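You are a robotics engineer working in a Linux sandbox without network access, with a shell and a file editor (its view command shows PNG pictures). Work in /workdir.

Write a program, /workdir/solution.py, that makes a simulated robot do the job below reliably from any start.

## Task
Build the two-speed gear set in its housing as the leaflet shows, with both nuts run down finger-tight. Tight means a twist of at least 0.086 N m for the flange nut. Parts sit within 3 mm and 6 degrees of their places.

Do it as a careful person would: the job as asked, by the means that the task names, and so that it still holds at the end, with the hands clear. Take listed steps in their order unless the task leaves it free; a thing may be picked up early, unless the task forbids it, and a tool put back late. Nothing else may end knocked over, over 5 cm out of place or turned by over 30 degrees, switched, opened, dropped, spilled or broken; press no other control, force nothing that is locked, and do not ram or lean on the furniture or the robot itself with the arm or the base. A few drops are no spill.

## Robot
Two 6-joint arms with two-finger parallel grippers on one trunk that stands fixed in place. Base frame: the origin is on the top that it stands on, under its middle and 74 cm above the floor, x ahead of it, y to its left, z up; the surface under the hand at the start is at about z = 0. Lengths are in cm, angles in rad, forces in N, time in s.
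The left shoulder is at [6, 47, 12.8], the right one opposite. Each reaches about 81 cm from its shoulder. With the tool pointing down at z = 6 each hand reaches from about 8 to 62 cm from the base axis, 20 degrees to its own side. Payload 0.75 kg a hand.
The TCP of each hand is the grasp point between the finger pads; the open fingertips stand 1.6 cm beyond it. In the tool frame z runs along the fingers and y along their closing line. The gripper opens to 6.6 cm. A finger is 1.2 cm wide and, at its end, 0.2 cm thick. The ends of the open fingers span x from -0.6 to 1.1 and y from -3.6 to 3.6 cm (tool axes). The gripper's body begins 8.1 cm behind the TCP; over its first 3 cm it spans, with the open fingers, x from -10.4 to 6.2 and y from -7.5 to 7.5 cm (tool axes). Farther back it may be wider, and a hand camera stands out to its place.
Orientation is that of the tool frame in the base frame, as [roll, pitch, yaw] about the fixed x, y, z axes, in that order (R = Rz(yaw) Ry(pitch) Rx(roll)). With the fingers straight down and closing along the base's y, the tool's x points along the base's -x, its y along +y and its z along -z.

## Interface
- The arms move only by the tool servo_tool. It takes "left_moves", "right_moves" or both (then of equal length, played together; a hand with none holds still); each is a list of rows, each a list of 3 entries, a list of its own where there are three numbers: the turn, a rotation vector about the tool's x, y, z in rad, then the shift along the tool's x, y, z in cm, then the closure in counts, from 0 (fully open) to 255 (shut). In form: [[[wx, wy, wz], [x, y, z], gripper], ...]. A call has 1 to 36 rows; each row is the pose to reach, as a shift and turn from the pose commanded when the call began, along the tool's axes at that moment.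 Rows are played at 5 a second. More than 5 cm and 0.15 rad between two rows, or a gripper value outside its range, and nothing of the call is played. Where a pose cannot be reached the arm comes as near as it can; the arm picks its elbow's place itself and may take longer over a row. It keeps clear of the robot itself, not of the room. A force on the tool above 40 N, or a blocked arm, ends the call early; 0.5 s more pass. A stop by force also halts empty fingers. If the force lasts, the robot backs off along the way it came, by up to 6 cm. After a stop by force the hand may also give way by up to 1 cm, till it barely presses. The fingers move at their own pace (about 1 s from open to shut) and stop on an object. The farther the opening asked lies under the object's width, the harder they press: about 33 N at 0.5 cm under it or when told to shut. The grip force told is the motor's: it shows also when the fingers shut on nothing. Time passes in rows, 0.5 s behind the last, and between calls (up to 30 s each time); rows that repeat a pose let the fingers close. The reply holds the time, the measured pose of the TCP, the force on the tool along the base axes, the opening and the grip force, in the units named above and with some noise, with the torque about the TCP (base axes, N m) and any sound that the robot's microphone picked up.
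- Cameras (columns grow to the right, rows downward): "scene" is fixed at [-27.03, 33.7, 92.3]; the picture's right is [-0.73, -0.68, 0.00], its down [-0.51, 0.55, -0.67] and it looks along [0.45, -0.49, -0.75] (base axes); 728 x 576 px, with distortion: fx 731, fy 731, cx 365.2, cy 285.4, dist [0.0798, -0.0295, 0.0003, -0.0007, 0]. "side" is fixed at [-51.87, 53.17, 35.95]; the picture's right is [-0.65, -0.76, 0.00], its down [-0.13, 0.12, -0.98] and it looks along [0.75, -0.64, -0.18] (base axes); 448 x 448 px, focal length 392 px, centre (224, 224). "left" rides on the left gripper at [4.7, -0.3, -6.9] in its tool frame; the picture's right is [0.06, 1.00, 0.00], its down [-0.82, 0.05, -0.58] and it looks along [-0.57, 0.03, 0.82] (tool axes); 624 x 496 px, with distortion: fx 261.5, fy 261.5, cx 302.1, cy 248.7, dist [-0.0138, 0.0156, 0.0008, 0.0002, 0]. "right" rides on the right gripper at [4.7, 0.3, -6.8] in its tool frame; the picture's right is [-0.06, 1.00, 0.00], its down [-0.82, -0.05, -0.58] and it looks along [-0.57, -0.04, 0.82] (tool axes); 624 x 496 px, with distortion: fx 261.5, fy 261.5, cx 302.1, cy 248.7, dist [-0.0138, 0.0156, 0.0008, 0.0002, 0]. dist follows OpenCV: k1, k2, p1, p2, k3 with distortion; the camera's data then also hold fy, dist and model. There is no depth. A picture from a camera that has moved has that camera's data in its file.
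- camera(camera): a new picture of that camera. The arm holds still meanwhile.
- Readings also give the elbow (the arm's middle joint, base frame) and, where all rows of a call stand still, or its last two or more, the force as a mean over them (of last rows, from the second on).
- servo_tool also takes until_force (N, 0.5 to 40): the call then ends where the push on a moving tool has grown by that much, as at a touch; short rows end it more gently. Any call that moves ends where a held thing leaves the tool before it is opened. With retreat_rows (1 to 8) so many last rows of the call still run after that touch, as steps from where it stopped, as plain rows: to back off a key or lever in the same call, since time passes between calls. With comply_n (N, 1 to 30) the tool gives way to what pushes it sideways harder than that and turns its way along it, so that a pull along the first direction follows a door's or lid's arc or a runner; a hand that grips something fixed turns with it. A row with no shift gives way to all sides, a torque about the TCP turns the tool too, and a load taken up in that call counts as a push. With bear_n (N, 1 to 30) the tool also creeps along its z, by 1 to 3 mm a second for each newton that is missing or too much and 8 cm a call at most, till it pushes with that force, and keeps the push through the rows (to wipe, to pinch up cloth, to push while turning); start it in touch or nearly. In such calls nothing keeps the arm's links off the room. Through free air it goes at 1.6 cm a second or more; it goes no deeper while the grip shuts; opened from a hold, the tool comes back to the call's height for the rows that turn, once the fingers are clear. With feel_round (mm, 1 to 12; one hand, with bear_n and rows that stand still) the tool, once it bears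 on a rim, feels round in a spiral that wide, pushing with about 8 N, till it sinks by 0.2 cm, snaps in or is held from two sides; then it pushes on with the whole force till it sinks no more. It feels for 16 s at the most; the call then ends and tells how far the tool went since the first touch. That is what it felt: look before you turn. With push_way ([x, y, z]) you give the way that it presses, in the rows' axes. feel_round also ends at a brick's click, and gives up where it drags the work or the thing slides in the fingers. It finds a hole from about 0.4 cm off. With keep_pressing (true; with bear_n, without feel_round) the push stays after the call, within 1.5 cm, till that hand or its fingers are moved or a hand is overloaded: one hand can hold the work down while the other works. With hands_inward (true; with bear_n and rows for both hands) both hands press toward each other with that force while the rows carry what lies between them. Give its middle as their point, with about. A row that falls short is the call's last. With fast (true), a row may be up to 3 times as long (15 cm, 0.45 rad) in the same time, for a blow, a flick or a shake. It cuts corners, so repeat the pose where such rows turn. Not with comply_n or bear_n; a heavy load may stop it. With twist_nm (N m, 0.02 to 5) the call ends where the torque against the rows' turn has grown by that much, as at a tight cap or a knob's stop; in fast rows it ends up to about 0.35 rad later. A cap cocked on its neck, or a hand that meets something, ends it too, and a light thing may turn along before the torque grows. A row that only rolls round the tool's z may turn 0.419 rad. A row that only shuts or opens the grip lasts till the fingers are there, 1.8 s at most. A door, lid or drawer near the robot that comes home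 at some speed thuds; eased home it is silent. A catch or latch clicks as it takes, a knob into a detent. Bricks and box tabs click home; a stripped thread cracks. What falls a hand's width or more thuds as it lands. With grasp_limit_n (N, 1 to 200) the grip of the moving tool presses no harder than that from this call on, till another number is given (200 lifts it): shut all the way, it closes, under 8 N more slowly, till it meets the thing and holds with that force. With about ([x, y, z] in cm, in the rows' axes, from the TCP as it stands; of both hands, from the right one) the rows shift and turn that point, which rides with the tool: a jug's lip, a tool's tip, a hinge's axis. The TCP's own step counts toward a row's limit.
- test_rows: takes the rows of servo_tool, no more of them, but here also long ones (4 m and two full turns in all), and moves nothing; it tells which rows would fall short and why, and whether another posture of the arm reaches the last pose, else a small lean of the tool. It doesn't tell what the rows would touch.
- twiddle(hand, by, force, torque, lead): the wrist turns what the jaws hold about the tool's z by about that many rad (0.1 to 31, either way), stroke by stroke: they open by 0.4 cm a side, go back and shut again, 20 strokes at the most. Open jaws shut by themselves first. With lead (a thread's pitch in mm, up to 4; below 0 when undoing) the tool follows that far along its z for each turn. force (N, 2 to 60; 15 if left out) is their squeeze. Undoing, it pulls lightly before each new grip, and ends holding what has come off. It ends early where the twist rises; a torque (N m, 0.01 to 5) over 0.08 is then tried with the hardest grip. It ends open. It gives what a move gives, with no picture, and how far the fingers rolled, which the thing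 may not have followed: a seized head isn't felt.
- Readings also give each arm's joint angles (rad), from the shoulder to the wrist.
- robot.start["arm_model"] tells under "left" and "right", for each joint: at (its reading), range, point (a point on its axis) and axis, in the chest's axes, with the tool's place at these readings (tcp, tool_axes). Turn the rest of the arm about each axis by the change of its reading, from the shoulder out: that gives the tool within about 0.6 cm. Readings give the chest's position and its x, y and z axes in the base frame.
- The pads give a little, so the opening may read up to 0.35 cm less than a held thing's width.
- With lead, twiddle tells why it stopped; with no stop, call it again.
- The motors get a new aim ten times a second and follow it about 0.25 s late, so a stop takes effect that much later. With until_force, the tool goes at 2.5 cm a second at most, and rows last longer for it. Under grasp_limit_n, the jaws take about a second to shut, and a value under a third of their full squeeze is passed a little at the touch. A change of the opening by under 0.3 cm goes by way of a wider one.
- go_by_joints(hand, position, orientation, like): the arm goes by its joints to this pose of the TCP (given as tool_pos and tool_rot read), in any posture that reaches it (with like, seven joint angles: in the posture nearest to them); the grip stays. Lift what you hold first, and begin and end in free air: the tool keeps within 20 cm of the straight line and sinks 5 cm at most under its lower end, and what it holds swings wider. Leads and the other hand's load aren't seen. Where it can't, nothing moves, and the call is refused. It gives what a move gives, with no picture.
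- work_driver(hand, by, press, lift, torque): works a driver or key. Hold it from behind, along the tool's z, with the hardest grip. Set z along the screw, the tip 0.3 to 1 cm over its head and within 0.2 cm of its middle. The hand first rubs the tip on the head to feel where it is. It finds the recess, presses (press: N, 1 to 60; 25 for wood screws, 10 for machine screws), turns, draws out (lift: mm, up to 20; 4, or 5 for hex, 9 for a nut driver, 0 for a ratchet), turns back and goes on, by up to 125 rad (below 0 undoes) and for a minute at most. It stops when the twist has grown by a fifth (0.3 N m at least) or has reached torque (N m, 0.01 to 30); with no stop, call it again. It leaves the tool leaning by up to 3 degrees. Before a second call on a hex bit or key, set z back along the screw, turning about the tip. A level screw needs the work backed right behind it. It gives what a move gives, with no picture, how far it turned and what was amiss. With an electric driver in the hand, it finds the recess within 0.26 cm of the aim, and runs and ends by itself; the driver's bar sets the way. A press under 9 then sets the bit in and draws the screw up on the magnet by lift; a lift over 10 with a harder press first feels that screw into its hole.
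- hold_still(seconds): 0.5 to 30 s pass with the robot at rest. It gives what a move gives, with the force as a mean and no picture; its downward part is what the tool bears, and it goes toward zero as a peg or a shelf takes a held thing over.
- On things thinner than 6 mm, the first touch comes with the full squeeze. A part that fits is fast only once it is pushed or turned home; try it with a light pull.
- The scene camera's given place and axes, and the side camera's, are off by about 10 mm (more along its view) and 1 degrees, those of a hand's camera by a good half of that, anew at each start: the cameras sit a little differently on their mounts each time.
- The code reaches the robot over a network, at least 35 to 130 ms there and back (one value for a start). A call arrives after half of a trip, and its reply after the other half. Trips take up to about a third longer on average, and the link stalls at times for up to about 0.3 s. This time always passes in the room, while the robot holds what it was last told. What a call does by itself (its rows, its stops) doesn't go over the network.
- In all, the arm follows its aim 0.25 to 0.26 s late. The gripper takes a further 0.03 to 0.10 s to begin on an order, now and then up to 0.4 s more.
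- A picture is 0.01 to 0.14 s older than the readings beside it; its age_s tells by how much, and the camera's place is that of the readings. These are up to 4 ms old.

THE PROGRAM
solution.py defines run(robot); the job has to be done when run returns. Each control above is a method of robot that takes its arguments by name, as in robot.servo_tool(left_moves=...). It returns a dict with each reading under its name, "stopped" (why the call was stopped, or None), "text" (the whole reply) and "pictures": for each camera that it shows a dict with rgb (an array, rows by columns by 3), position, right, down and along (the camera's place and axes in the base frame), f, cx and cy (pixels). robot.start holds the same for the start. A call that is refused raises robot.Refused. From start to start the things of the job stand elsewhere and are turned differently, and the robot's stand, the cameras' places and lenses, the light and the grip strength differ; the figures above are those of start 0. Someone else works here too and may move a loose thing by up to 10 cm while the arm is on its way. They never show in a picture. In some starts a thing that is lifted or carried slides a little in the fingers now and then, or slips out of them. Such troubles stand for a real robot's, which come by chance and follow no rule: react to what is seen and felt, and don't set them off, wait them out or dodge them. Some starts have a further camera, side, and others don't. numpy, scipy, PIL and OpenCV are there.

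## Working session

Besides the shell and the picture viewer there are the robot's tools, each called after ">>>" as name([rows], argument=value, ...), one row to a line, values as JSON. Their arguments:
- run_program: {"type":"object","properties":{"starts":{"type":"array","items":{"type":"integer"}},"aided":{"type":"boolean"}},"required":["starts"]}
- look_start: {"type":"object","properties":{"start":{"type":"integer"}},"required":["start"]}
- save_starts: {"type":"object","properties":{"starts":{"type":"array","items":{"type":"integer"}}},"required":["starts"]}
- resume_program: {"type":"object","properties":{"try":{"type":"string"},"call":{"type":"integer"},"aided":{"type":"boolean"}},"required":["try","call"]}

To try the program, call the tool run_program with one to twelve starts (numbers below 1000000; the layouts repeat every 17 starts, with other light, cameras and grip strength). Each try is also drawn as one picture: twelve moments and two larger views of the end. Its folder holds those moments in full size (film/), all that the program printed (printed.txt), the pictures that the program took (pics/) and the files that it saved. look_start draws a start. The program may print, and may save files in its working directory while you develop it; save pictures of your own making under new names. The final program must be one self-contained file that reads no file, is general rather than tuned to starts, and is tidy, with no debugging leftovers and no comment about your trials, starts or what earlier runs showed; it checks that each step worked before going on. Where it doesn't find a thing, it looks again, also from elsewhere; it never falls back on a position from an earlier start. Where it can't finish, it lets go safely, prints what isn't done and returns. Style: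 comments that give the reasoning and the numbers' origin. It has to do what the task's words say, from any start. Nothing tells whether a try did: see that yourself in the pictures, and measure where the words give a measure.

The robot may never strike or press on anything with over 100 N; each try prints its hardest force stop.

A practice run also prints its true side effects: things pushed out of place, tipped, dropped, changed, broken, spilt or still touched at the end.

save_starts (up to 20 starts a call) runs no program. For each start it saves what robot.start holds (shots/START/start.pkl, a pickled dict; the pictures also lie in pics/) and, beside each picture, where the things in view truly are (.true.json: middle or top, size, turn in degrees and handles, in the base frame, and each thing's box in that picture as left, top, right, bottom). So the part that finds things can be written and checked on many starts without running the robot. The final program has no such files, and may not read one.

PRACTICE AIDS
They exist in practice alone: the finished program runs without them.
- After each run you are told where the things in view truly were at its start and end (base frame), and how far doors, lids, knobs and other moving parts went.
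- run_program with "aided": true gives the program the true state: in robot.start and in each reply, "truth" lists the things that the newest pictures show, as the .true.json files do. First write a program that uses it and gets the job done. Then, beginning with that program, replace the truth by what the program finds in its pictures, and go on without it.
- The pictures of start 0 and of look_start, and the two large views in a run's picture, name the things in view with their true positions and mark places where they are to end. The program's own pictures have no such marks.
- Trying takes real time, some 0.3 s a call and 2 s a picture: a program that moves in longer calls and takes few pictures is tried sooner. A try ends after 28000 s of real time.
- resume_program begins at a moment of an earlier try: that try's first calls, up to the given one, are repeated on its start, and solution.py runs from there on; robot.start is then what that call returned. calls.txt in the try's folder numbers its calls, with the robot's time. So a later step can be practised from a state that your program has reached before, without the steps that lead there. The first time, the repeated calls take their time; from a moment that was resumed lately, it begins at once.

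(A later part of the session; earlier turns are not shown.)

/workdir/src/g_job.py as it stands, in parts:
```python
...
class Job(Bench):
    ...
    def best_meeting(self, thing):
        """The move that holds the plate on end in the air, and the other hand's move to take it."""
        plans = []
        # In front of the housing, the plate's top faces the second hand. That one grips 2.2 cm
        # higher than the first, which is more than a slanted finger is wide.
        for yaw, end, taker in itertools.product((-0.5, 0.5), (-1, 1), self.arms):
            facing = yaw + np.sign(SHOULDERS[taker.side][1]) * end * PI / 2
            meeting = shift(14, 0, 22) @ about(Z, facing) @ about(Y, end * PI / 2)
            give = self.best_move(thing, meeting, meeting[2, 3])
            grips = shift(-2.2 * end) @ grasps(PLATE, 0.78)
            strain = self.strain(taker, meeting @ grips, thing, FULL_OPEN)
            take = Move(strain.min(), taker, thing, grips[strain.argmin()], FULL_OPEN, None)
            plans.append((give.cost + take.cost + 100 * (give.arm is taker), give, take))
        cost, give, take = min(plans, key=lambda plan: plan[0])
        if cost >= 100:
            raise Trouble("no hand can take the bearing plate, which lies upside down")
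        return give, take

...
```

View /workdir/runs/048_start150/film.png

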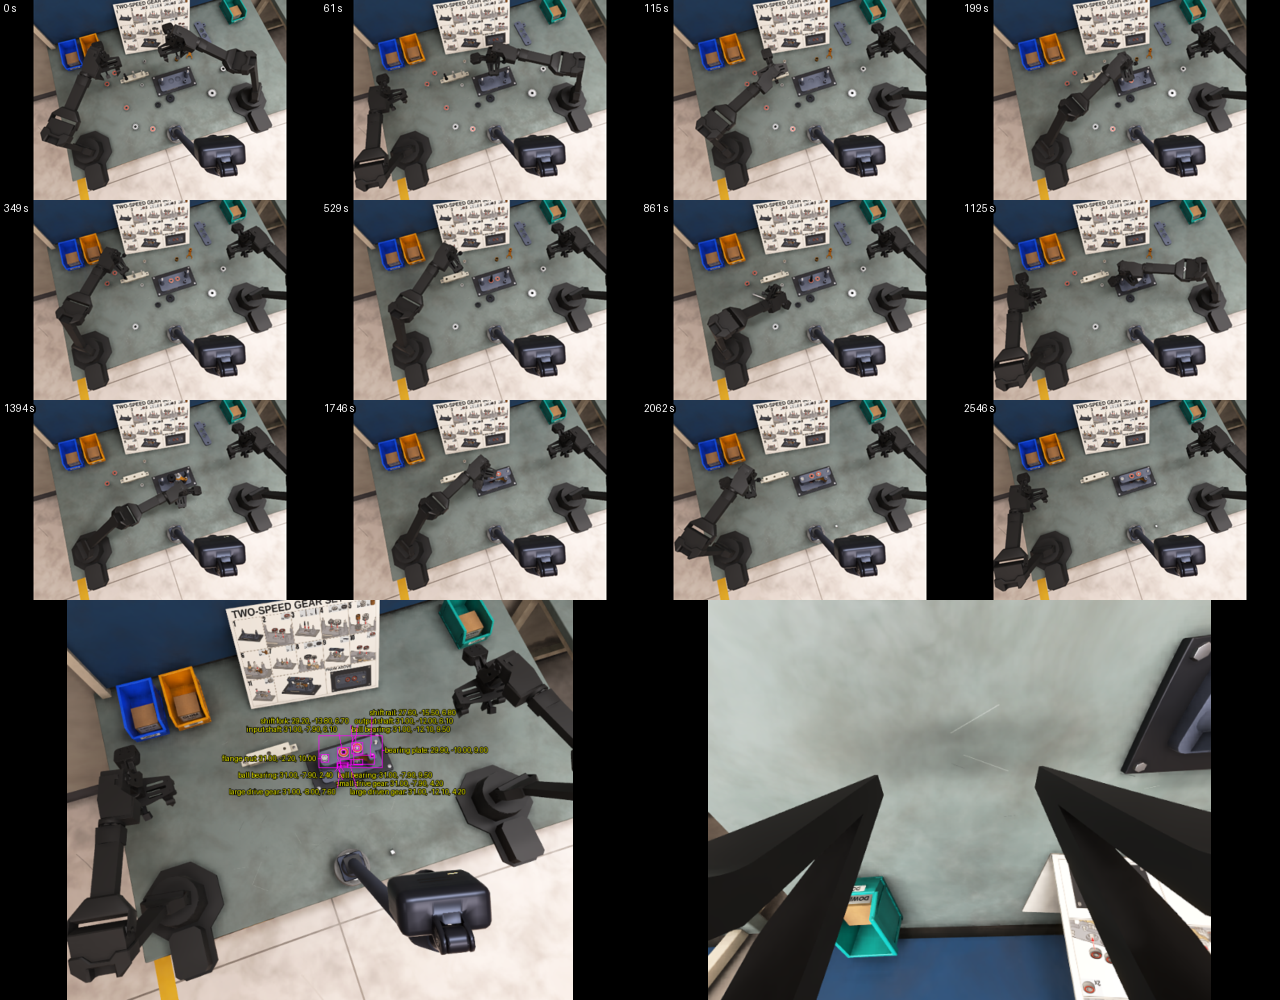

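```bash
cd /workdir && W=230 ./lg 048_start155 | sed -n '/STATE 12/,/STATE 13/p' | grep -v "^.\{0,14\} *\(fly\|bring\|grasp off\|sight\|held\|wiggle\)" | cut -c1-230 | sed 's/bearing plate/BP/' | awk 'NR<=30 || NR>85' | head -90
```

```text
[305 493s] STATE 12
[305 493s] STEP BP right 0.444 pitch 0.0 place 90.075
[308 500s] examine [(0.91, 326, ([-0.09, -0.11, 0.06, -0.01, 0.01, 3.14]))]
[308 500s] STEP BP right 0.349 pitch 0.0 place 90.075
[311 508s] examine [(0.9, 315, ([ 0.06, -0.04, -0. , -0. , -0.01, 0. ]))]
[313 514s] examine [(0.11, 292, ([ 0.63, 0.55, -0.02, -0. , 0. , -0.07]))]
[313 514s] TROUBLE the BP is not between the fingers ['bearing plate [43.2, -25.7] z[0.0, 1.0] tilt0 yaw-86.0']
[313 514s] STEP BP right 0.758 pitch 0.0 place -89.925
[316 519s] examine []
[316 519s] GONE
[318 526s] found BP [44.4 -25.4 0.0] 0.939
[318 526s] RELAY 3.31 3.281 0.293 right [30.0 -32.0] 0.0 0.3
[320 535s] examine [(0.89, 270, ([ 0.07, -0.01, 0.09, -0. , -0.01, -0. ]))]
[322 540s] examine [(0.6, 302, ([-0.01, 0.02, -0.04, 0. , -0. , -0. ]))]
[323 542s] gripped 4.58 [-0.3 2.0 0.8 0.7 -2.8 -2.2]
[328 554s] STEP BP right 0.305 pitch 0.0 place 90.075
[330 556s] examine [(0.9, 315, ([ 0.01, 0.15, 0.07, 0.01, -0.01, -0. ]))]
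[332 561s] examine [(0.7, 305, ([-0.04, -0.07, -0.12, 0. , 0.01, 0. ]))]
[333 562s] gripped 4.58 [-1.6 0.4 -0.1 1.4 6.1 1.0]
[334 564s] DROP BP 0.883
[335 569s] TROUBLE the BP is not in the fingers ['bearing plate [25.4, -11.6] z[10.0, 11.6] tilt2 yaw-102.0']
[338 572s] strays [(0.21, ([ 22.41, -20.22, 3.41]), 3.14), (0.19, ([ 22.74, -20.86, 2.82]), 3.14)] ['BP [25.4, -11.6] z[10.0, 11.6] tilt2 yaw-102.0']
[340 605s] strays [(0.16, ([ 30.52, -11.73, 5.97]), 0.0), (0.14, ([33.81, -3.67, 2.8 ]), 3.14)] ['BP [25.4, -11.6] z[10.0, 11.6] tilt2 yaw-102.0']
[343 640s] strays [(0.18, ([ 16.66, -15.73, 2.81]), 3.14), (0.17, ([ 16.54, -15.75, 3.4 ]), 3.14)] ['BP [25.4, -11.6] z[10.0, 11.6] tilt2 yaw-102.0']
[345 674s] strays [(0.16, ([ 30.26, -19.92, 3.39]), 3.14), (0.13, ([12.66, -8.06, 2.75]), 3.14)] ['BP [25.4, -11.6] z[10.0, 11.6] tilt2 yaw-102.0']
[347 705s] strays [(0.18, ([ 46.53, -17.28, 6.04]), 0.0), (0.16, ([ 30.63, -25.78, 2.81]), 3.14)] ['BP [25.4, -11.6] z[10.0, 11.6] tilt2 yaw-102.0']
[349 737s] strays [(0.24, ([ 27.47, -23.96, 3.39]), 3.14), (0.21, ([ 30.75, -22.87, 2.8 ]), 3.14)] ['BP [25.4, -11.6] z[10.0, 11.6] tilt2 yaw-102.0']
[351 770s] strays [] ['BP [25.4, -11.6] z[10.0, 11.6] tilt2 yaw-102.0']
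[353 802s] strays [(0.19, ([ 26.46, -22.18, 2. ]), 3.14), (0.16, ([ 26.6 , -22.21, 2.79]), 3.14)] ['BP [25.4, -11.6] z[10.0, 11.6] tilt2 yaw-102.0']
[355 834s] strays [] ['BP [25.4, -11.6] z[10.0, 11.6] tilt2 yaw-102.0']
[477 2616s] strays [] ['BP [25.4, -11.6] z[10.0, 11.6] tilt2 yaw-102.0']
[479 2648s] strays [(0.14, ([31.22, 6.84, 3.42]), 3.14), (0.13, ([24.83, 2.6 , 2.55]), 0.41)] ['BP [25.4, -11.6] z[10.0, 11.6] tilt2 yaw-102.0']
[481 2680s] strays [(0.03, ([36.34, 10.7 , 2.4 ]), 0.0), (0.0, ([36.12, 16.51, 1.79]), 0.0)] ['BP [25.4, -11.6] z[10.0, 11.6] tilt2 yaw-102.0']
[483 2713s] strays [(0.15, ([54.46, 50.96, 0.98]), 3.14), (0.1, ([55.14, 37.83, 1.02]), 3.14)] ['BP [25.4, -11.6] z[10.0, 11.6] tilt2 yaw-102.0']
[486 2747s] strays [] ['BP [25.4, -11.6] z[10.0, 11.6] tilt2 yaw-102.0']
[488 2780s] strays [] ['BP [25.4, -11.6] z[10.0, 11.6] tilt2 yaw-102.0']
[490 2812s] strays [(0.3, ([32.05, -8.47, 4.02]), 0.0), (0.16, ([18.26, -8.1 , 2. ]), 3.14)] ['BP [25.4, -11.6] z[10.0, 11.6] tilt2 yaw-102.0']
[493 2847s] checked 0.115 0.033 [31.3 -8.9 4.0] [-0.0 0.0 1.0] ERR [48.0 28.7 -62.8] tilt2 yaw4
[495 2879s] strays [(0.08, ([ 54.37, -25.11, 6.05]), 0.0), (0.05, ([ 53.31, -26.27, 7.99]), 0.0)] ['BP [25.4, -11.6] z[10.0, 11.6] tilt2 yaw-102.0']
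[497 2911s] strays [(0.13, ([ 49.06, -20.18, 6.16]), 0.01), (0.12, ([ 48.06, -15.08, 8.07]), 0.0)] ['BP [25.4, -11.6] z[10.0, 11.6] tilt2 yaw-102.0']
[499 2944s] strays [] ['BP [25.4, -11.6] z[10.0, 11.6] tilt2 yaw-102.0']
[501 2977s] strays [(0.12, ([27.59, -6.58, 8.02]), 0.0), (0.11, ([35.49, -2.92, 2.79]), 3.14)] ['BP [25.4, -11.6] z[10.0, 11.6] tilt2 yaw-102.0']
[504 3013s] strays [] ['BP [25.4, -11.6] z[10.0, 11.6] tilt2 yaw-102.0']
[506 3045s] strays [(0.12, ([54.75, 49.47, 0.03]), 0.01), (0.04, ([60.59, 41.3 , -0. ]), 0.0)] ['BP [25.4, -11.6] z[10.0, 11.6] tilt2 yaw-102.0']
[508 3077s] strays [] ['BP [25.4, -11.6] z[10.0, 11.6] tilt2 yaw-102.0']
[510 3109s] strays [] ['BP [25.4, -11.6] z[10.0, 11.6] tilt2 yaw-102.0']
[512 3143s] strays [] ['BP [25.4, -11.6] z[10.0, 11.6] tilt2 yaw-102.0']
[514 3176s] strays [] ['BP [25.4, -11.6] z[10.0, 11.6] tilt2 yaw-102.0']
[514 3176s] TROUBLE the BP is nowhere to be seen ['bearing plate [25.4, -11.6] z[10.0, 11.6] tilt2 yaw-102.0']
[516 3208s] strays [(0.19, ([33.33, 3.88, 3.41]), 3.14), (0.17, ([33.64, 2.66, 2.81]), 3.14)] ['BP [25.4, -11.6] z[10.0, 11.6] tilt2 yaw-102.0']
[518 3240s] strays [] ['BP [25.4, -11.6] z[10.0, 11.6] tilt2 yaw-102.0']
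[520 3271s] strays [] ['BP [25.4, -11.6] z[10.0, 11.6] tilt2 yaw-102.0']
[522 3304s] strays [] ['BP [25.4, -11.6] z[10.0, 11.6] tilt2 yaw-102.0']
[524 3337s] strays [(0.12, ([21.17, 5.8 , 2.01]), 3.14), (0.06, ([28.5 , 3.25, 2.01]), 3.14)] ['BP [25.4, -11.6] z[10.0, 11.6] tilt2 yaw-102.0']
[527 3372s] strays [(0.17, ([ 30.25, -25.01, 2.01]), 3.14), (0.17, ([ 29.84, -25.63, 2.8 ]), 3.14)] ['BP [25.4, -11.6] z[10.0, 11.6] tilt2 yaw-102.0']
[529 3404s] strays [(0.16, ([ 47.93, -14.69, 6.01]), 0.0), (0.13, ([ 47.87, -11.17, 8.05]), 0.0)] ['BP [25.4, -11.6] z[10.0, 11.6] tilt2 yaw-102.0']
[531 3437s] strays [(0.0, ([ 11.86, -34.19, -0. ]), 0.0)] ['BP [25.4, -11.6] z[10.0, 11.6] tilt2 yaw-102.0']
[533 3469s] strays [(0.74, ([ 26.4 , -11.58, 10.35]), 0.03), (0.18, ([24.33, -9.82, 3.4 ]), 3.14)] ['BP [25.4, -11.6] z[10.0, 11.6] tilt2 yaw-102.0']
[536 3504s] checked 0.63 0.532 [26.4 -11.6 10.3] [-0.0 0.0 1.0] ERR [-1.6 2.3 0.2] tilt2 yaw-0
[536 3504s] STEP BP right 1.571 pitch 0.0 place -89.925
[539 3540s] examine [(0.85, 325, ([ 0. , 0.08, 0.04, -0. , 0. , -0. ]))]
[541 3545s] examine [(0.66, 303, ([-0.06, -0.04, 0. , -0. , 0. , 0.01]))]
[542 3547s] gripped 4.58 [0.0 0.7 1.7 -3.4 6.1 8.7]
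[554 3562s] seated 0.74 265 [-0.6 0.3 0.2 5.3 2.4 -2.1] ERR [-1.7 3.6 0.5] tilt0 yaw-0
[554 3562s] TRUTH ['BP [24.9, -10.0] z[8.5, 9.5] tilt0 yaw-90.0']
[554 3562s] STATE 13
```

```bash
cd /workdir && cat src/d_view.py
```

```text
# ---------------------------------------------------------------------------
# Pictures: a shape is found by laying its edges over the edges of the picture
# ---------------------------------------------------------------------------

# share: the part of the edges in view that were found; count: how many were in view;
# weight: the inverse covariance that the picture alone gives the pose.
# A part in plain view has a share of 0.7 to 1; clutter gives any outline 0.3 to 0.5.
# The limits on share and credit throughout this file lie between the two.
Fit = namedtuple("Fit", "pose share count weight")
# Mixes of the logarithms of red, green and blue that shade does not change, and the range that a
# colour has in them, less the table's value (read off the parts' pixels).
HUES = {"bronze": ((1, 0, -1), 0.2, 9), "red": ((1, -2, 1), 0.27, 9),
        "bright": ((1, -2, 1), 0.055, 0.155), "dark": ((1, -2, 1), 0.13, 0.3)}


def credit(fit):
    """A fit's share, discounted where few edges were in view."""
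    return fit.share * fit.count / (fit.count + 15)


def sample(image, pixels, how=cv2.INTER_LINEAR):
    return cv2.remap(image, pixels.astype(np.float32), None, how)


class View:
    """A picture, the pose of its camera, and the known things that may hide others.

    free: the pixels that may be used; marked: from 0 to 1, where the sought part's hue shows;
    grain: the slope that noise alone gives, the yardstick for edges in any camera and light.
    """

    def __init__(self, picture, things=()):
        self.focal = np.array([picture["f"], picture.get("fy", picture["f"])])
        self.centre = np.array([picture["cx"], picture["cy"]])
        self.lens = np.array(picture.get("dist", np.zeros(5)), float)
        self.pose = shift(*picture["position"])
        axes = np.array([picture["right"], picture["down"], picture["along"]]).T
        self.pose[:3, :3] = Rotation.from_matrix(axes).as_matrix()
        self.things = list(things)
        self.take(cv2.GaussianBlur(np.asarray(picture["rgb"], np.float32), (0, 0), 0.7))
        self.free = np.zeros(self.image.shape[:2], np.uint8)
        self.free[4:-4, 4:-4] = 1
        self.marked = None

    def take(self, image):
        """Look for edges in this image from now on."""
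        self.image = image
        self.slope_x = cv2.Scharr(image, -1, 1, 0, scale=1 / 32)
        self.slope_y = cv2.Scharr(image, -1, 0, 1, scale=1 / 32)
        self.grain = np.median(norm(self.slope_x[::3, ::3], axis=2))

    def single_out(self, shape, table_tint):
        """Mark what has a part's hue. Round steel shows its outline in nothing else."""
        mix, low, high = HUES[shape.colour]
        hue = np.log(self.image + 3) @ mix - table_tint[1:] @ mix[::2]
        within = np.minimum(hue - low, high - hue)
        # The ends of the range are softened by a pixel's noise.
        self.marked = cv2.medianBlur(np.float32(np.clip(within / 0.06 + 0.5, 0, 1)), 3)
        self.marked[self.free == 0] = np.nan
        if shape.colour == "bright" and not shape.fold:
            outline = cv2.GaussianBlur(np.nan_to_num(self.marked), (0, 0), 0.7)
            self.take(np.dstack([0.25 * self.image, 120 * outline]))

    def pixels(self, points):
        """OpenCV's lens model, bounded so that what lies far outside the picture stays outside."""
        seen = carry(inv(self.pose), points)
        depth = np.maximum(seen[..., 2], 0.3)
        x, y = np.clip(seen[..., 0] / depth, -20, 20), np.clip(seen[..., 1] / depth, -20, 20)
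        k1, k2, p1, p2, k3 = self.lens
        r = np.minimum(x * x + y * y, 3)
        bend = 1 + r * (k1 + r * (k2 + r * k3))
        bent = np.stack([x * bend + 2 * p1 * x * y + p2 * (r + 2 * x * x),
                         y * bend + 2 * p2 * x * y + p1 * (r + 2 * y * y)], -1)
        return bent * self.focal + self.centre

    def cover(self, corners, margin=4):
        """Leave out what lies behind the convex body with these corners."""
        hull = cv2.convexHull(np.rint(self.pixels(corners)).astype(np.int32))
        cv2.fillConvexPoly(self.free, hull, 0)
        cv2.polylines(self.free, [hull], True, 0, 2 * margin)

    def wipe_known(self, sought):
        """Leave out the known things' edges, so that the sought shape cannot lean on them."""
        strokes = []
        for thing in self.things:
            pose = self.fit(thing.shape, thing.pose, doubt(0.2, 0.1, 0.01, 0.03)).pose
            if sought is NUT and thing.shape is BEARING:  # its inner ring would pass for one
                ring = self.pixels(carry(pose, BEARING.patch))
                cv2.fillConvexPoly(self.marked, np.int32(ring), 0)
            points, ways = self.edges(thing.shape, pose)
            ends = points[:, None] + ways[:, None] * [[-0.2], [0.2]]
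            strokes += list(np.rint(self.pixels(carry(pose, ends))).astype(np.int32))
        cv2.polylines(self.free, strokes, False, 0, 5)

    def shows(self, points, but=None):
        """Which points are in sight; the thing of shape and pose `but` hides none."""
        if not len(points):
            return np.zeros(0, bool)
        shown = sample(self.free, self.pixels(points)[None], cv2.INTER_NEAREST)[0] > 0
        for thing in self.things:
            if not (but and thing.shape is but[0] and apart(thing.pose, but[1]) < 2):
                local = inv(thing.pose)
                shown[shown] = ~thing.shape.hides(carry(local, points[shown]),
                                                  (local @ self.pose)[:3, 3])
        return shown

    def tints(self, points, but=None):
        """Colours of those points in sight, as logarithms: green, red and blue over green."""
        points = points[self.shows(points, but)]
        if not len(points):
            return np.full((1, 3), np.nan)
        red, green, blue = np.log(sample(self.image, self.pixels(points)[None])[0, :, :3] + 3).T
        return np.c_[green, red - green, blue - green]

    def edges(self, shape, pose):
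        """Those of a shape's edges that should show in this picture."""
        points, ways = shape.edges((inv(pose) @ self.pose)[:3, 3])
        shown = self.shows(carry(pose, points), (shape, pose))
        return points[shown], ways[shown]

    def project(self, pose, points, ways):
        """Pixels of edge points, the normals there, and how far moves of pose shift them."""
        pixels = self.pixels(carry(pose, points))
        tangents = unit(self.pixels(carry(pose, points + 0.02 * ways)) - pixels)
        normals = np.c_[tangents[:, 1], -tangents[:, 0]]
        relative = inv(self.pose) @ pose
        seen = carry(relative, points)
        pull = normals * self.focal / seen[:, 2:]
        pull = np.c_[pull, -(pull * seen[:, :2]).sum(1) / seen[:, 2]] @ relative[:3, :3]
        return pixels, normals, np.c_[pull, np.cross(points, pull)]

    def slopes(self, pixels, normals):
        """Colour change across and along each edge, for a row of pixels to each normal."""
        gx = sample(self.slope_x, pixels, cv2.INTER_CUBIC)
        gy = sample(self.slope_y, pixels, cv2.INTER_CUBIC)
        nx, ny = normals[:, 0, None, None], normals[:, 1, None, None]
        return norm(gx * nx + gy * ny, axis=2), norm(gy * nx - gx * ny, axis=2)

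    def match(self, pixels, normals, reach):
        """How far off the likeliest edge lies along each normal, and how much it counts."""
        offsets = np.arange(-reach - 1, reach + 1.01, 0.5)
        across, lengthwise = self.slopes(pixels[:, None] + normals[:, None] * offsets[:, None],
                                         normals)
        inner = across[:, 1:-1]
        # An edge is a peak of the slope that runs the right way and stands out of the grain.
        peak = ((inner >= across[:, :-2]) & (inner > across[:, 2:])
                & (inner > 1.5 * lengthwise[:, 1:-1]) & (inner > 3 * self.grain + 0.5))
        merit = peak * np.sqrt(inner) * np.exp(-(offsets[1:-1] / reach) ** 2)
        row, best = np.arange(len(pixels)), merit.argmax(1) + 1
        before, top, after = (across[row, best + k] for k in (-1, 0, 1))
        summit = 0.25 * (after - before) / np.maximum(2 * top - before - after, 1e-6)
        found = peak.any(1)
        return found * (offsets[best] + summit), found * top / (top + 8 * self.grain + 3)

    def fit(self, shape, pose, spread, reaches=(5, 3, 2, 1.5), expected=None):
        """Robust least squares from pose on, each round seeking edges within so many pixels.

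        expected and spread are what is known of the pose before.
        """
        expected = pose if expected is None else expected
        prior = inv(spread)
        for reach in reaches:
            points, ways = self.edges(shape, pose)
            if len(points) < 8:
                return Fit(expected, 0.0, 0, np.zeros((6, 6)))
            pixels, normals, moves = self.project(pose, points, ways)
            moves[:, 5] *= shape.fold > 0
            gaps, trust = self.match(pixels, normals, reach)
            change = np.zeros(6)
            for _ in range(4):
                # An edge is good to half a pixel; those that disagree fade out.
                weights = trust / 0.5 ** 2 / (1 + ((gaps - moves @ change) * 4 / reach) ** 2)
                weight = moves.T @ (moves * weights[:, None])
                pull = moves.T @ (weights * gaps) + prior @ between(pose, expected)
                change = np.linalg.solve(weight + prior, pull)
            pose = pose @ step(change)
        share = np.mean((trust > 0) & (abs(gaps - moves @ change) < 1))
        return Fit(pose, share, len(points), weight)

    def slide(self, shape, pose, reach):
        """Move the shape by up to reach pixels to where it lies best: (merit, pose)."""
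        points, ways = self.edges(shape, pose)
        if len(points) < 8:
            return 0.0, pose
        every = len(points) // 120 + 1
        pixels, normals, _ = self.project(pose, points[::every], ways[::every])
        row = np.arange(-reach, reach + 1, 2.0)
        offsets = np.stack(np.meshgrid(row, row), -1).reshape(-1, 2)
        across, lengthwise = self.slopes(pixels[:, None] + offsets, normals)
        merit = (np.maximum(across - lengthwise, 0) / (across + 8)).mean(0)
        ray = carry(inv(self.pose) @ pose, points.mean(0))
        moved = ray / ray[2] + np.r_[offsets[merit.argmax()] / self.focal, 0]
        swing = turn(np.cross(unit(ray), unit(moved)))
        return merit.max(), self.pose @ swing @ inv(self.pose) @ pose

    def hunt(self, shape, pose, spread, tries, reach):
        """A fit from afar: it starts from the best of many poses drawn from the spread."""
        draws = np.random.default_rng(0).multivariate_normal(np.zeros(6), spread, tries)
        draws[0] = 0
        starts = sorted((self.slide(shape, pose @ step(draw), reach) for draw in draws),
                        key=lambda start: -start[0])
        fits = [self.fit(shape, start, spread, (8, 6, 4, 3, 2, 1.5)[2 * (reach < 16):], pose)
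                for _, start in starts[:4]]
        return max([self.fit(shape, pose, spread)] + fits, key=credit)


class Plan:
    """A picture redrawn as seen from above, true for things at one height."""

    def __init__(self, view, middle, reach, height, cell):
        self.view, self.cell, self.height = view, cell, height
        row = np.arange(-reach, reach, cell)
        self.corner = np.asarray(middle[:2]) + row[0]
        x, y = np.meshgrid(middle[0] + row, middle[1] + row)
        pixels = view.pixels(np.dstack([x, y, np.full_like(x, height)]))
        blur = 0.4 * cell * view.focal[0] / norm(view.pose[:3, 3] - [*middle[:2], height])
        image = sample(cv2.GaussianBlur(view.image, (0, 0), blur), pixels)
        image -= cv2.GaussianBlur(image, (0, 0), 2.5)  # soft shadows are no edges
        gx, gy = (cv2.Scharr(image, -1, *order, scale=1 / 32) for order in ((1, 0), (0, 1)))
        # Doubling the angle of the slope makes dark-on-light and light-on-dark alike.
        field = np.dstack([(gx * gx - gy * gy).sum(2), 2 * (gx * gy).sum(2)])
        free = sample(view.free, pixels, cv2.INTER_NEAREST)
        field *= (free / ((gx * gx + gy * gy).sum(2) + (2 * view.grain + 2) ** 2))[..., None]
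        self.field = field

    def find(self, shape, count):
        """The best few places of an upright shape: (merit, pose)."""
        on_face = abs(shape.points[:, 2] - shape.face) < 0.15
        points, ways = (a[on_face, :2] @ [1, 1j] for a in (shape.points, shape.ways))
        half = int(abs(points).max() / self.cell) + 2
        # From one yaw to the next, the outermost edge moves by a cell and a half.
        period = 2 * PI / shape.fold if shape.fold else 1e-3
        yaws = np.linspace(0, period, int(period * half / 1.5) + 1, endpoint=False)
        best, turned = np.zeros((2,) + self.field.shape[:2], np.float32)
        padded = np.pad(self.field, ((half, half), (half, half), (0, 0)))
        for yaw in yaws:
            at, doubled = points * np.exp(1j * yaw) / self.cell, -(ways * np.exp(1j * yaw)) ** 2
            stamp = np.zeros((2 * half + 1, 2 * half + 1, 2), np.float32)
            cells = tuple(np.rint([at.imag + half, at.real + half]).astype(int))
            np.add.at(stamp, cells, np.c_[doubled.real, doubled.imag] / len(points))
            merit = cv2.matchTemplate(padded, stamp, cv2.TM_CCORR)
            turned[merit > best] = yaw
            best = np.maximum(best, merit)
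        found = []
        for _ in range(count):
            _, merit, _, (i, j) = cv2.minMaxLoc(best)
            place = shift(*self.corner + self.cell * np.array([i, j]), self.height - shape.face)
            found.append((merit, place @ about(Z, turned[j, i])))
            cv2.circle(best, (i, j), half // 2, 0, -1)
        return found
```

```bash
cd /workdir && cat src/a_geom.py src/c_parts.py
```

```text
"""Builds the two-speed gear set in its housing, in the order of the leaflet.

The parts fit each other within half a millimetre, while the arms' readings are off by millimetres
and degrees and their force readings are mostly friction. So the hand cameras guide the work:

- Each part is a wire model (Shape) whose edges are fitted to a picture (View).
- The housing is bolted down and serves as the reference. Looks at it in several postures give each
  arm's errors (Arm.trim), and each later picture near it tells where the hand truly is.
- A step (Job.do) finds the part, checks it between the open fingers, measures how it sits in the
  grip, lowers it in short moves, and looks whether it is on its seat before the next step begins.
- Whatever goes wrong raises Trouble. Then the hands are emptied, a lost part is searched for, and
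  the step is begun again.
"""
import itertools
from collections import namedtuple

import cv2
import numpy as np
from scipy.optimize import least_squares
from scipy.spatial.transform import Rotation

# ---------------------------------------------------------------------------
# Poses: 4 x 4 matrices (or stacks of them), in cm and rad
# ---------------------------------------------------------------------------

norm, inv, PI = np.linalg.norm, np.linalg.inv, np.pi
X, Y, Z = range(3)
UP = np.array([0.0, 0.0, 1.0])


class Trouble(Exception):
    """A step did not work out; the message says what was seen."""


def shift(x=0.0, y=0.0, z=0.0):
    m = np.eye(4)
    m[:3, 3] = x, y, z
    return m


def about(axis, angle):
    """A turn about X, Y or Z; several angles give a stack."""
    i, j = (axis + 1) % 3, (axis + 2) % 3
    m = np.zeros(np.shape(angle) + (4, 4)) + np.eye(4)
    m[..., i, i] = m[..., j, j] = np.cos(angle)
    m[..., j, i], m[..., i, j] = np.sin(angle), -np.sin(angle)
    return m


def turn(vector):
    """A rotation vector as a pose."""
    m = np.eye(4)
    m[:3, :3] = cv2.Rodrigues(np.array(vector, float))[0]
    return m


def step(six):
    """The move [shift, rotation vector] as a pose."""
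    return shift(*six[:3]) @ turn(six[3:])


def between(a, b):
    """The move, in a's axes, that takes pose a to pose b."""
    m = inv(a) @ b
    turns = Rotation.from_matrix(m[..., :3, :3].reshape(-1, 3, 3)).as_rotvec()
    return np.concatenate([m[..., :3, 3], turns.reshape(m.shape[:-2] + (3,))], -1)


def restate(pose):
    """The matrix that rewrites a small move of the outer frame in the axes of pose."""
    back = pose[:3, :3].T
    return np.block([[back, back @ np.cross(np.eye(3), pose[:3, 3]).T], [np.zeros((3, 3)), back]])


def carry(pose, points):
    """Points that are given in the axes of pose, in the outer frame."""
    turned = np.asarray(points, float) @ np.swapaxes(pose[..., :3, :3], -1, -2)
    return turned + (pose[:3, 3] if pose.ndim == 2 else pose[..., None, :3, 3])


def yaw_of(pose):
    return np.arctan2(pose[1, 0] - pose[0, 1], pose[0, 0] + pose[1, 1])


def tilt_of(pose):
    return np.arccos(np.clip(pose[2, 2], -1, 1))


def on_table(pose):
    """That pose set upright on the table."""
    return shift(*pose[:2, 3]) @ about(Z, yaw_of(pose))


def level(pose, height):
    """That pose moved straight up or down to a height."""
    return shift(z=height - pose[2, 3]) @ pose


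def apart(a, b):
    """Distance between two poses as seen from above."""
    return norm(a[:2, 3] - b[:2, 3])


def wrap(angle, period=2 * PI):
    return (angle + period / 2) % period - period / 2


def unit(v):
    return v / np.maximum(norm(v, axis=-1, keepdims=True), 1e-9)


def doubt(side, height, tilt, yaw, pivot=0.0):
    """Covariance of a pose from standard deviations; it tilts about the height pivot."""
    to_foot = restate(shift(z=-pivot))
    return to_foot @ np.diag(np.square([side, side, height, tilt, tilt, yaw])) @ to_foot.T


# ---------------------------------------------------------------------------
# The parts. All sizes are measured in close pictures of the hand cameras.
# ---------------------------------------------------------------------------

# Axes of the gear set in the housing, whose x runs from the input to the output shaft.
INPUT, OUTPUT, RAIL_AT = (-2.06, 0.0), (2.06, 0.0), (5.48, -3.4)
STUDS = (-7.8, 0.0), (7.8, 0.0)
# Heights over the table: of the housing, and of a shaft and the plate once they are fitted.
DECK, BOSS_TOP, PILLAR_TOP, STUD_TOP = 2.4, 5.55, 8.53, 10.48
SHAFT_TOP, PLATE_TOP = 10.2, 9.52


def housing_shape():
    """A bolted base, a block with two bearing pockets, two pillars with studs, the rail's boss."""
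    s = Shape(face=0.92)
    base, block = box(-12.5, 12.5, -6.6, 6.6), box(-9.6, 9.6, -4.98, 3.6, 1.19)
    s.slab(base * 0.995, 0, 0.92)
    s.rim(base, 0.92, 160, FAR)
    s.rim(base, 0.15, 160, NEAR)
    s.slab(block, 0.92, DECK)
    s.rim(block, DECK, 140)
    for at in itertools.product((-11.4, 11.4), (-5.5, 5.5)):
        s.slab(hexagon(1.1, *at), 0.92, 1.42)
        s.rim(hexagon(1.1, *at), 1.42, 12)
    for at in (INPUT, OUTPUT):
        s.rim(circle(1.68, *at), DECK - 0.06, 36)
    for at in STUDS:
        pillar, stud = circle(1.05, *at), circle(0.48, *at)
        s.slab(box(at[0] - 0.3, at[0] + 0.3, 0, 2.6), DECK, 4.4)
        s.slab(circle(1.35, *at), DECK, 4.8)
        s.slab(pillar, DECK, PILLAR_TOP)
        s.rim(pillar, PILLAR_TOP, 24)
        s.wall(pillar, 6.1, PILLAR_TOP, 6)
        s.slab(stud, PILLAR_TOP, STUD_TOP)
        s.rim(stud, PILLAR_TOP, 16, NEAR)
        s.wall(stud, PILLAR_TOP, STUD_TOP, 8)
        s.rim(circle(0.41, *at), STUD_TOP, 16, FAR)
    boss = circle(0.97, *RAIL_AT)
    s.slab(boss, DECK, BOSS_TOP)
    s.rim(boss, BOSS_TOP, 24)
    s.wall(boss, DECK, BOSS_TOP, 6)
    s.rim(circle(0.42, *RAIL_AT), BOSS_TOP - 0.04, 16)
    return s


def rack_shape():
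    s = Shape(face=1.8, fold=2)
    block, ears = box(-1.8, 1.8, -6.8, 6.8, 0.3), box(-1.2, 1.2, -9, 9)
    s.slab(block, 0, 1.8)
    s.rim(block, 1.8, 100)
    s.rim(block, 0.0, 100, NEAR)
    s.slab(ears, 0, 0.3)
    s.rim(ears, 0.3, 120, keep=lambda x, y: abs(y) > 7)
    for y in (-8, 8):
        s.rim(circle(0.45, 0, y), 0.55, 16)
    return s


def bearing_shape():
    """The red seal lies between the radii 0.92 and 1.33."""
    s = Shape(face=1.0, fold=0)
    s.slab(circle(1.6), 0, 0.95, circle(0.6))
    s.rim(circle(1.595), 0.85, 48, FAR)
    s.rim(circle(1.565), 0.05, 32, NEAR)
    s.rim(circle(1.332), 1.05, 48)
    s.rim(circle(0.92), 1.05, 36)
    s.rim(circle(0.605)[::-1], 0.95, 24)
    return s


def gear_shape(teeth, root, tip, bore):
    """A tooth points along x; a hexagonal bore has a flat under it."""
    s = Shape(face=1.3, fold=np.gcd(teeth, 6 if len(bore) == 6 else 0))
    flank = np.array([(root, 0.2), ((root + tip) / 2, 0.19), (tip, 0.07)])
    tooth = np.r_[flank * [1, -1], flank[::-1]] @ [1, 1j]
    ring = np.outer(np.exp(2j * PI * np.arange(teeth) / teeth), tooth).ravel()
    outline = np.c_[ring.real, ring.imag]
    s.slab(outline, 0.1, 1.3, bore)
    s.slab(circle(1.1), 0, 1.4, bore)
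    for z, side in (1.3, ROUND), (0.1, NEAR):
        s.rim(outline, z, 11 * teeth, side, keep=lambda x, y: np.hypot(x, y) > root + 0.2)
    s.rim(bore[::-1], 1.37, 30)
    return s


def sleeve_shape():
    s = Shape(face=2.0, fold=0)
    outside, bore = circle(1.093), circle(0.8)
    s.slab(outside, 0, 2, bore)
    s.rim(outside, 1.98, 48)
    s.rim(bore[::-1], 1.98, 36)
    s.rim(outside, 0.05, 48, NEAR)
    s.wall(outside, 0, 2, 12)
    s.rim(outside, 0, 36, UNDER)
    s.rim(bore[::-1], 0, 30, UNDER)
    return s


def collar_shape():
    """Two flanges, with the groove for the fork between them."""
    s = Shape(face=2.0, fold=0)
    for radius, z0, z1 in (1.6, 0, 0.55), (1.2, 0, 2), (1.6, 1.45, 1.95):
        s.slab(circle(radius), z0, z1, circle(0.71))
    s.rim(circle(1.603), 1.95, 60)
    s.rim(circle(0.72)[::-1], 1.92, 36)
    for z in 0.08, 0.52, 1.49:
        s.rim(circle(1.6), z, 24, NEAR)
    for radius, z0, z1 in (1.6, 0, 0.55), (1.2, 0.55, 1.45), (1.6, 1.45, 2):
        s.wall(circle(radius), z0, z1, 3)
    s.rim(circle(1.6), 0, 48, UNDER)
    s.rim(circle(0.72)[::-1], 0, 30, UNDER)
    return s


def nut_shape():
    s = Shape(face=1.0, fold=6)
    s.slab(circle(1.03), 0, 0.2, circle(0.5))
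    s.slab(hexagon(1.72), 0, 1, circle(0.5))
    s.rim(hexagon(1.72), 1.0, 48)
    s.rim(circle(0.5)[::-1], 1.0, 30)
    s.rim(circle(1.03), 0.05, 30, NEAR)
    s.wall(hexagon(1.72), 0.2, 1, 4)
    s.rim(circle(1.03), 0, 48, UNDER)
    s.rim(circle(0.5)[::-1], 0, 30, UNDER)
    for corner in hexagon(1.72):
        s.line([*corner, 0.1], [*corner, 1.1], 6)
    return s


def shaft_shape(body, fold):
    s = Shape(face=8.2, fold=fold)
    journal, shoulder = circle(0.58), circle(0.98)
    for outline, z0, z1 in (journal, 0, 8.1), (shoulder, 1, 1.5), (body, 1.5, 6.3):
        s.slab(outline, z0, z1)
    s.rim(journal, 0.12, 16, NEAR)
    s.rim(shoulder, 1.02, 24, NEAR)
    s.rim(shoulder, 1.5, 40)
    s.rim(body, 1.5, 24, NEAR)
    s.wall(body, 1.5, 6.3, 16)
    s.wall(journal, 6.4, 8.1, 8)
    s.rim(journal, 8.06, 24)
    s.rim(circle(0.44), 8.2, 16)
    for corner in body[:fold]:
        s.line([*corner, 1.5], [*corner, 6.3], 16)
    return s


def rail_shape():
    s = Shape(face=6.8, fold=0)
    s.slab(circle(0.39), 0, 6.72)
    s.wall(circle(0.39), 0.1, 6.7, 26)
    s.rim(circle(0.39), 0.1, 16, NEAR)
    s.rim(circle(0.39), 6.72, 24, FAR)
    s.rim(circle(0.34), 6.75, 20, NEAR)
    return s


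def fork_shape():
    """The origin is under the boss, and the prongs point along -x."""
    s = Shape(face=0.6)
    half = np.array([(-0.6, 0.68), (-3.1, 1.02), (-4.01, 1.85), (-5.58, 1.85), (-5.58, 1.5),
                     (-5.13, 1.28), (-4.31, 1.28), (-3.57, 0.55)])
    blade, boss = np.r_[half, half[::-1] * [1, -1]], circle(0.98)
    s.slab(blade, 0, 0.6)
    s.rim(blade, 0.6, 130, keep=lambda x, y: x < -0.9)
    s.rim(blade, 0.02, 130, NEAR, keep=lambda x, y: x < -0.9)
    s.slab(boss, 0, 2.4, circle(0.43))
    s.rim(boss, 2.38, 36)
    s.rim(boss, 0.02, 36, NEAR, keep=lambda x, y: x > -0.6)
    s.wall(boss, 0.5, 2.4, 8)
    s.rim(circle(0.43)[::-1], 2.33, 20)
    s.rim(blade, 0, 130, UNDER, keep=lambda x, y: x < -0.7)
    s.rim(boss, 0, 36, UNDER, keep=lambda x, y: x > -0.6)
    s.rim(circle(0.43)[::-1], 0, 20, UNDER)
    return s


def plate_shape():
    s = Shape(face=1.0)
    bar, tab = box(-9.17, 9.17, -2.27, 2.27, 1.2), box(4.28, 6.68, -4.6, -1.4, 0.8)
    holes = [circle(0.53, *at) for at in STUDS] + [circle(0.47, *RAIL_AT)]
    pockets = [circle(1.66, *at) for at in (INPUT, OUTPUT)]
    bores = [circle(0.99, *at) for at in (INPUT, OUTPUT)]
    s.slab(bar, 0, 0.5, *holes, *bores)
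    s.slab(bar, 0.5, 1, *holes, *pockets)
    s.slab(tab, 0, 1, *holes)
    for z, side in (1.0, FAR), (0.0, NEAR), (0.0, UNDER):
        s.rim(bar, z, 150, side, keep=lambda x, y: (y > 0) | (abs(x - 5.48) > 1.3))
        s.rim(tab, z, 40, side, keep=lambda x, y: y < -2.4)
    for hole in holes:
        s.rim(hole[::-1], 0.93, 20)
    for hole in holes + bores:
        s.rim(hole[::-1], 0, 24, UNDER)
    for pocket, bore in zip(pockets, bores):
        s.rim(pocket[::-1], 0.95, 36)
        s.rim(bore[::-1], 0.5, 24)
        s.rim(bore[::-1], 0.0, 24, NEAR)
    return s


def leaflet_shapes():
    """The outline of an A3 board that leans back by 0.55 rad, and stairs that enclose it."""
    outline, stairs = Shape(), Shape()
    rise = np.array([np.sin(0.55), 0, np.cos(0.55)])
    corners = [up * rise + [0, y, 0.2] for up, y in ((0, -21), (0, 21), (29.7, 21), (29.7, -21))]
    for a, b in zip(corners, np.roll(corners, 1, 0)):
        outline.line(a, b, 40)
    marks = np.outer([0, 2, 4, 7, 10, 14, 18, 23, 30], rise)
    for low, high in zip(marks, marks[1:]):
        stairs.slab(box(low[0], high[0] + 2, -21.5, 21.5), 0, high[2])
    return outline, stairs


def post_shape(radius, height):
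    s = Shape()
    s.slab(circle(radius), 0, height)
    return s


def resting(shape, pose):
    """The shape turned as in that pose, over the origin and just touching the table."""
    return shift(*-pose[:2, 3], -carry(pose, shape.corners)[:, 2].min()) @ pose


def kind(shape, name, colour, patch, width=0.0, grip_height=0.0, grips=24, first_grip=0.0,
         rests=((Y, 0), (Y, PI / 2))):
    """Add what tells a part from the others, and how it is held.

    patch: points of its face that have its colour. The fingertips take it at grip_height,
    where it is that wide, from one of so many evenly spread headings.
    rests: the ways it can lie on the table, as turns from upright.
    """
    shape.name, shape.colour, shape.patch = name, colour, np.insert(patch, 2, shape.face, 1)
    shape.width, shape.grip_height = width, grip_height
    shape.headings = first_grip + np.arange(grips) * 2 * PI / grips
    shape.rests = [resting(shape, about(axis, angle)) for axis, angle in rests]
    return shape


# Number of teeth, and the radii at their roots and tips.
SMALL, LARGE = (12, 1.26, 1.88), (18, 2.08, 2.71)
HOUSING = housing_shape()
LEAFLET, LEAFLET_BULK = leaflet_shapes()
# The grip heights keep the fingertips off whatever lies under or beside the fitted part.
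RACK = kind(rack_shape(), "shaft rack", "bright", box(-1.4, 1.4, -6.3, 6.3, 1.3))
BEARING = kind(bearing_shape(), "ball bearing", "red", circle(1.14), 3.2, 0.48)
INPUT_SHAFT = kind(shaft_shape(hexagon(1.28), 6), "input shaft", "dark", circle(0.2), 1.16, 6.5,
                   rests=[(Y, 1.63), (Y, 0)])
OUTPUT_SHAFT = kind(shaft_shape(circle(0.685), 0), "output shaft", "bright", circle(0.2), 1.16, 6.5,
                    rests=[(Y, 1.63), (Y, 0)])
SMALL_DRIVE = kind(gear_shape(*SMALL, hexagon(1.47)), "small drive gear", "dark",
                   circle(1.05), 3.76, 0.3, 12)
SMALL_DRIVEN = kind(gear_shape(*SMALL, circle(0.72)), "small driven gear", "bright",
                    circle(1.05), 3.76, 0.3, 12)
LARGE_DRIVE = kind(gear_shape(*LARGE, hexagon(1.47)), "large drive gear", "dark",
                   circle(1.6), 5.4, 0.4, 18)
LARGE_DRIVEN = kind(gear_shape(*LARGE, circle(0.72)), "large driven gear", "bright",
                    circle(1.6), 5.4, 0.4, 18)
GEARS = SMALL_DRIVE, SMALL_DRIVEN, LARGE_DRIVE, LARGE_DRIVEN
SLEEVE = kind(sleeve_shape(), "spacer sleeve", "bronze", circle(0.97), 2.2, 0.9)
COLLAR = kind(collar_shape(), "shift collar", "bright", circle(1.15), 3.2, 1.2)
FORK = kind(fork_shape(), "shift fork", "bronze", box(-3.2, -1.5, -0.4, 0.4, 0.3), 1.98, 1.0,
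            rests=[(Y, 0), (X, PI / 2), (X, -PI / 2), (Y, PI + 0.37)])
RAIL = kind(rail_shape(), "shift rail", "bright", circle(0.15), 0.78, 5.6,
            rests=[(Y, PI / 2), (Y, 0)])
PLATE = kind(plate_shape(), "bearing plate", "dark", box(-6, 6, -1.95, 1.95, 1.9), 4.6, 0.3, 2,
             rests=[(Y, 0), (Y, PI)])
NUT = kind(nut_shape(), "flange nut", "bright", circle(0.7), 1.72, 0.38, 12, PI / 6,
           rests=[(Y, 0), (Y, 1.78), (Y, PI)])
RODS = INPUT_SHAFT, OUTPUT_SHAFT, RAIL
# The robot's trunk is a post that leans back out of a round foot; the arms have their own feet.
TRUNK, TRUNK_FOOT, ARM_FOOT = post_shape(2.7, 90), post_shape(4.7, 5.3), post_shape(9.5, 17)


class Thing:
    """A shape at a pose.

    rack: the rack that it stands in; stray: it need not stand level on bare table.
    """

    def __init__(self, shape, pose, rack=None, stray=False):
        self.shape, self.pose, self.rack, self.stray = shape, pose, rack, stray
```

```bash
cd /workdir && cat dev/lib.py dev/sub.py; cat x.py; cat dev/x_slip.py
```

```text
import glob,os,sys,pickle,json,time
for _f in sorted(glob.glob('/workdir/src/*.py')): exec(compile(open(_f).read(),_f,'exec'))
from mont import mont
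np.set_printoptions(precision=3,suppress=True,linewidth=190)
NAMES={id(v):k for k,v in list(globals().items()) if isinstance(v,Shape)}
_vi=View.__init__
def _init(s,p,things=()):
    _vi(s,p,things); s.rgb=p['rgb']
View.__init__=_init
def start(s): return pickle.load(open(f'/workdir/shots/{s}/start.pkl','rb'))
def draw(v,items,k=2,crop=None,text=None,gamma=1,mask=True,at=None):
    im=cv2.LUT(np.ascontiguousarray(v.rgb[...,::-1]),(255*(np.arange(256)/255)**gamma).astype('u1'))
    if mask: im[cv2.morphologyEx(v.free,cv2.MORPH_GRADIENT,np.ones((2,2),'u1'))>0]=(255,120,0)
    im=cv2.resize(im,None,fx=k,fy=k,interpolation=cv2.INTER_CUBIC)
    for (shape,M),col in zip(items,itertools.cycle([(0,255,0),(0,0,255),(255,0,255),(0,255,255)])):
        P,W=v.edges(shape,M)
        for p in v.pixels(carry(M,P)): cv2.circle(im,tuple(np.rint(((p+.5)*k-.5)*16).astype(int)),14,col,-1,cv2.LINE_AA,4)
    if crop:
        s,M=items[0]; c=v.pixels(carry(M,s.points.mean(0)))*k if at is None else np.array(at)*k
        im=cv2.getRectSubPix(im,(crop,crop) if np.isscalar(crop) else crop,tuple(np.clip(np.rint(c),0,[im.shape[1]-2,im.shape[0]-2])+.5))
    if text: cv2.putText(im,text,(3,14),0,.45,(0,0,0),3); cv2.putText(im,text,(3,14),0,.45,(255,255,255),1)
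    return im
exec(open('/workdir/dev/hook.py').read()); np.set_printoptions(precision=3,suppress=True,linewidth=190)
class Run:
    def __init__(s,name):
        s.dir=(glob.glob(f'/workdir/runs/{name}') or glob.glob(f'/workdir/runs/{name}*'))[0]; s.name=os.path.basename(s.dir); s.E=[]; f=open(s.dir+'/rec.pkl','rb')
        while True:
            try: s.E.append(pickle.load(f))
            except Exception: break
        s.pics={p['id']:p for e in s.of('call') for p in e['reply']['pictures'].values()}
    def of(s,kind): return [e for e in s.E if e['kind']==kind]
    def view(s,e):
        v=View(dict(s.pics[e['view']],rgb=cv2.imread(f"{s.dir}/im/{e['view']}.png")[...,::-1]),[Thing(globals()[n],p) for n,p in e.get('things',()) if n]); v.pose=e['cam']
        for c,m in e['covers']: v.cover(carry(v.pose,c),m)
        return v
    def state(s,name='end'):
        with open(f'{s.dir}/state_{name}.pkl','rb') as f: return _U(f).load()
def runs(pat): return [Run(os.path.basename(d)) for d in sorted(glob.glob(f'/workdir/runs/{pat}*')) if os.path.exists(d+'/rec.pkl')]
from truth import layout
TN={'ball bearing':'BEARING','input shaft':'INPUT_SHAFT','output shaft':'OUTPUT_SHAFT','small drive gear':'SMALL_DRIVE','large driven gear':'LARGE_DRIVEN','large drive gear':'LARGE_DRIVE','small driven gear':'SMALL_DRIVEN','grooved shift collar':'COLLAR','spacer sleeve':'SLEEVE','shift fork':'FORK','bearing plate':'PLATE','flange nut':'NUT','shift rail':'RAIL'}
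def truepose(t):
    n=TN[t['name']]; M=shift(*t['centre'][:2],t['foot_top_z'][0])@about(Z,np.radians(t['yaw']))
    return n,M@{'FORK':shift(2.3),'PLATE':shift(0,1.15)}.get(n,np.eye(4))
def truelayout(R):
    T=[truepose(t) for t in layout(int(R.name.split('start')[1])%17)]
    return T+[('RACK',shift(*M[:2,3])) for n,M in T if n=='OUTPUT_SHAFT']
def calviews(R,b):
    for e in R.of('look'):
        a=[a for a in b.arms if a.side==e['side']][0]; tool=a.true_tool(e['joints'],a.trim)
        v=R.view(dict(e,cam=tool@a.mount,covers=[])); v.things=[b.housing]
        for side,backs in itertools.product((-1,1),((0,1.5),(1.5,3),(3,7))): v.cover(carry(tool,finger_corners(e['width'],side,backs)))
        yield v
def sub(f,a,b):
    f={'a':'src/a_geom.py','b':'src/b_shape.py','c':'src/c_parts.py','d':'src/d_view.py','e':'src/e_arm.py','f':'src/f_bench.py','g':'src/g_job.py'}.get(f,f)
    s=open(f).read(); assert s.count(a)==1,(f,a,s.count(a)); open(f,'w').write(s.replace(a,b))
CHANCE={PLATE:1,NUT:.5,None:.06}
# dev only: the fingers open for a moment in mid-carry
_hover=Job.hover; _ga=_Log.__getattr__; _slip={}
def hover(job,arm,pose):
    task=STEPS[len(job.built)]; n=len(job.built)
    rng=np.random.default_rng(int(abs(job.robot.start['left_tool_pos'][0])*100)*17+n)
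    if n not in _slip and rng.random()<CHANCE.get(task.shape,CHANCE[None]):
        _slip[n]=1; _slip['now']=(rng.uniform(*(0.5,0.9) if task.shape is PLATE else (0.05,0.85)),round(255*max(1-(task.shape.width+.8)/6.6,0)))
        dbg('DROP',task.shape.name,_slip['now'][0])
    return _hover(job,arm,pose)
Job.hover=hover
def _ga2(s,n):
    f=_ga(s,n)
    if n!='servo_tool': return f
    def _g(**k):
        rows=k.get('left_moves') or k.get('right_moves')
        if 'now' in _slip and rows[0][2]==255:
            u,c=_slip.pop('now'); i=min(int(u*len(rows)),len(rows)-4)
            for r in rows[i:i+3]: r[2]=c
        return f(**k)
    return _g
_Log.__getattr__=_ga2
```

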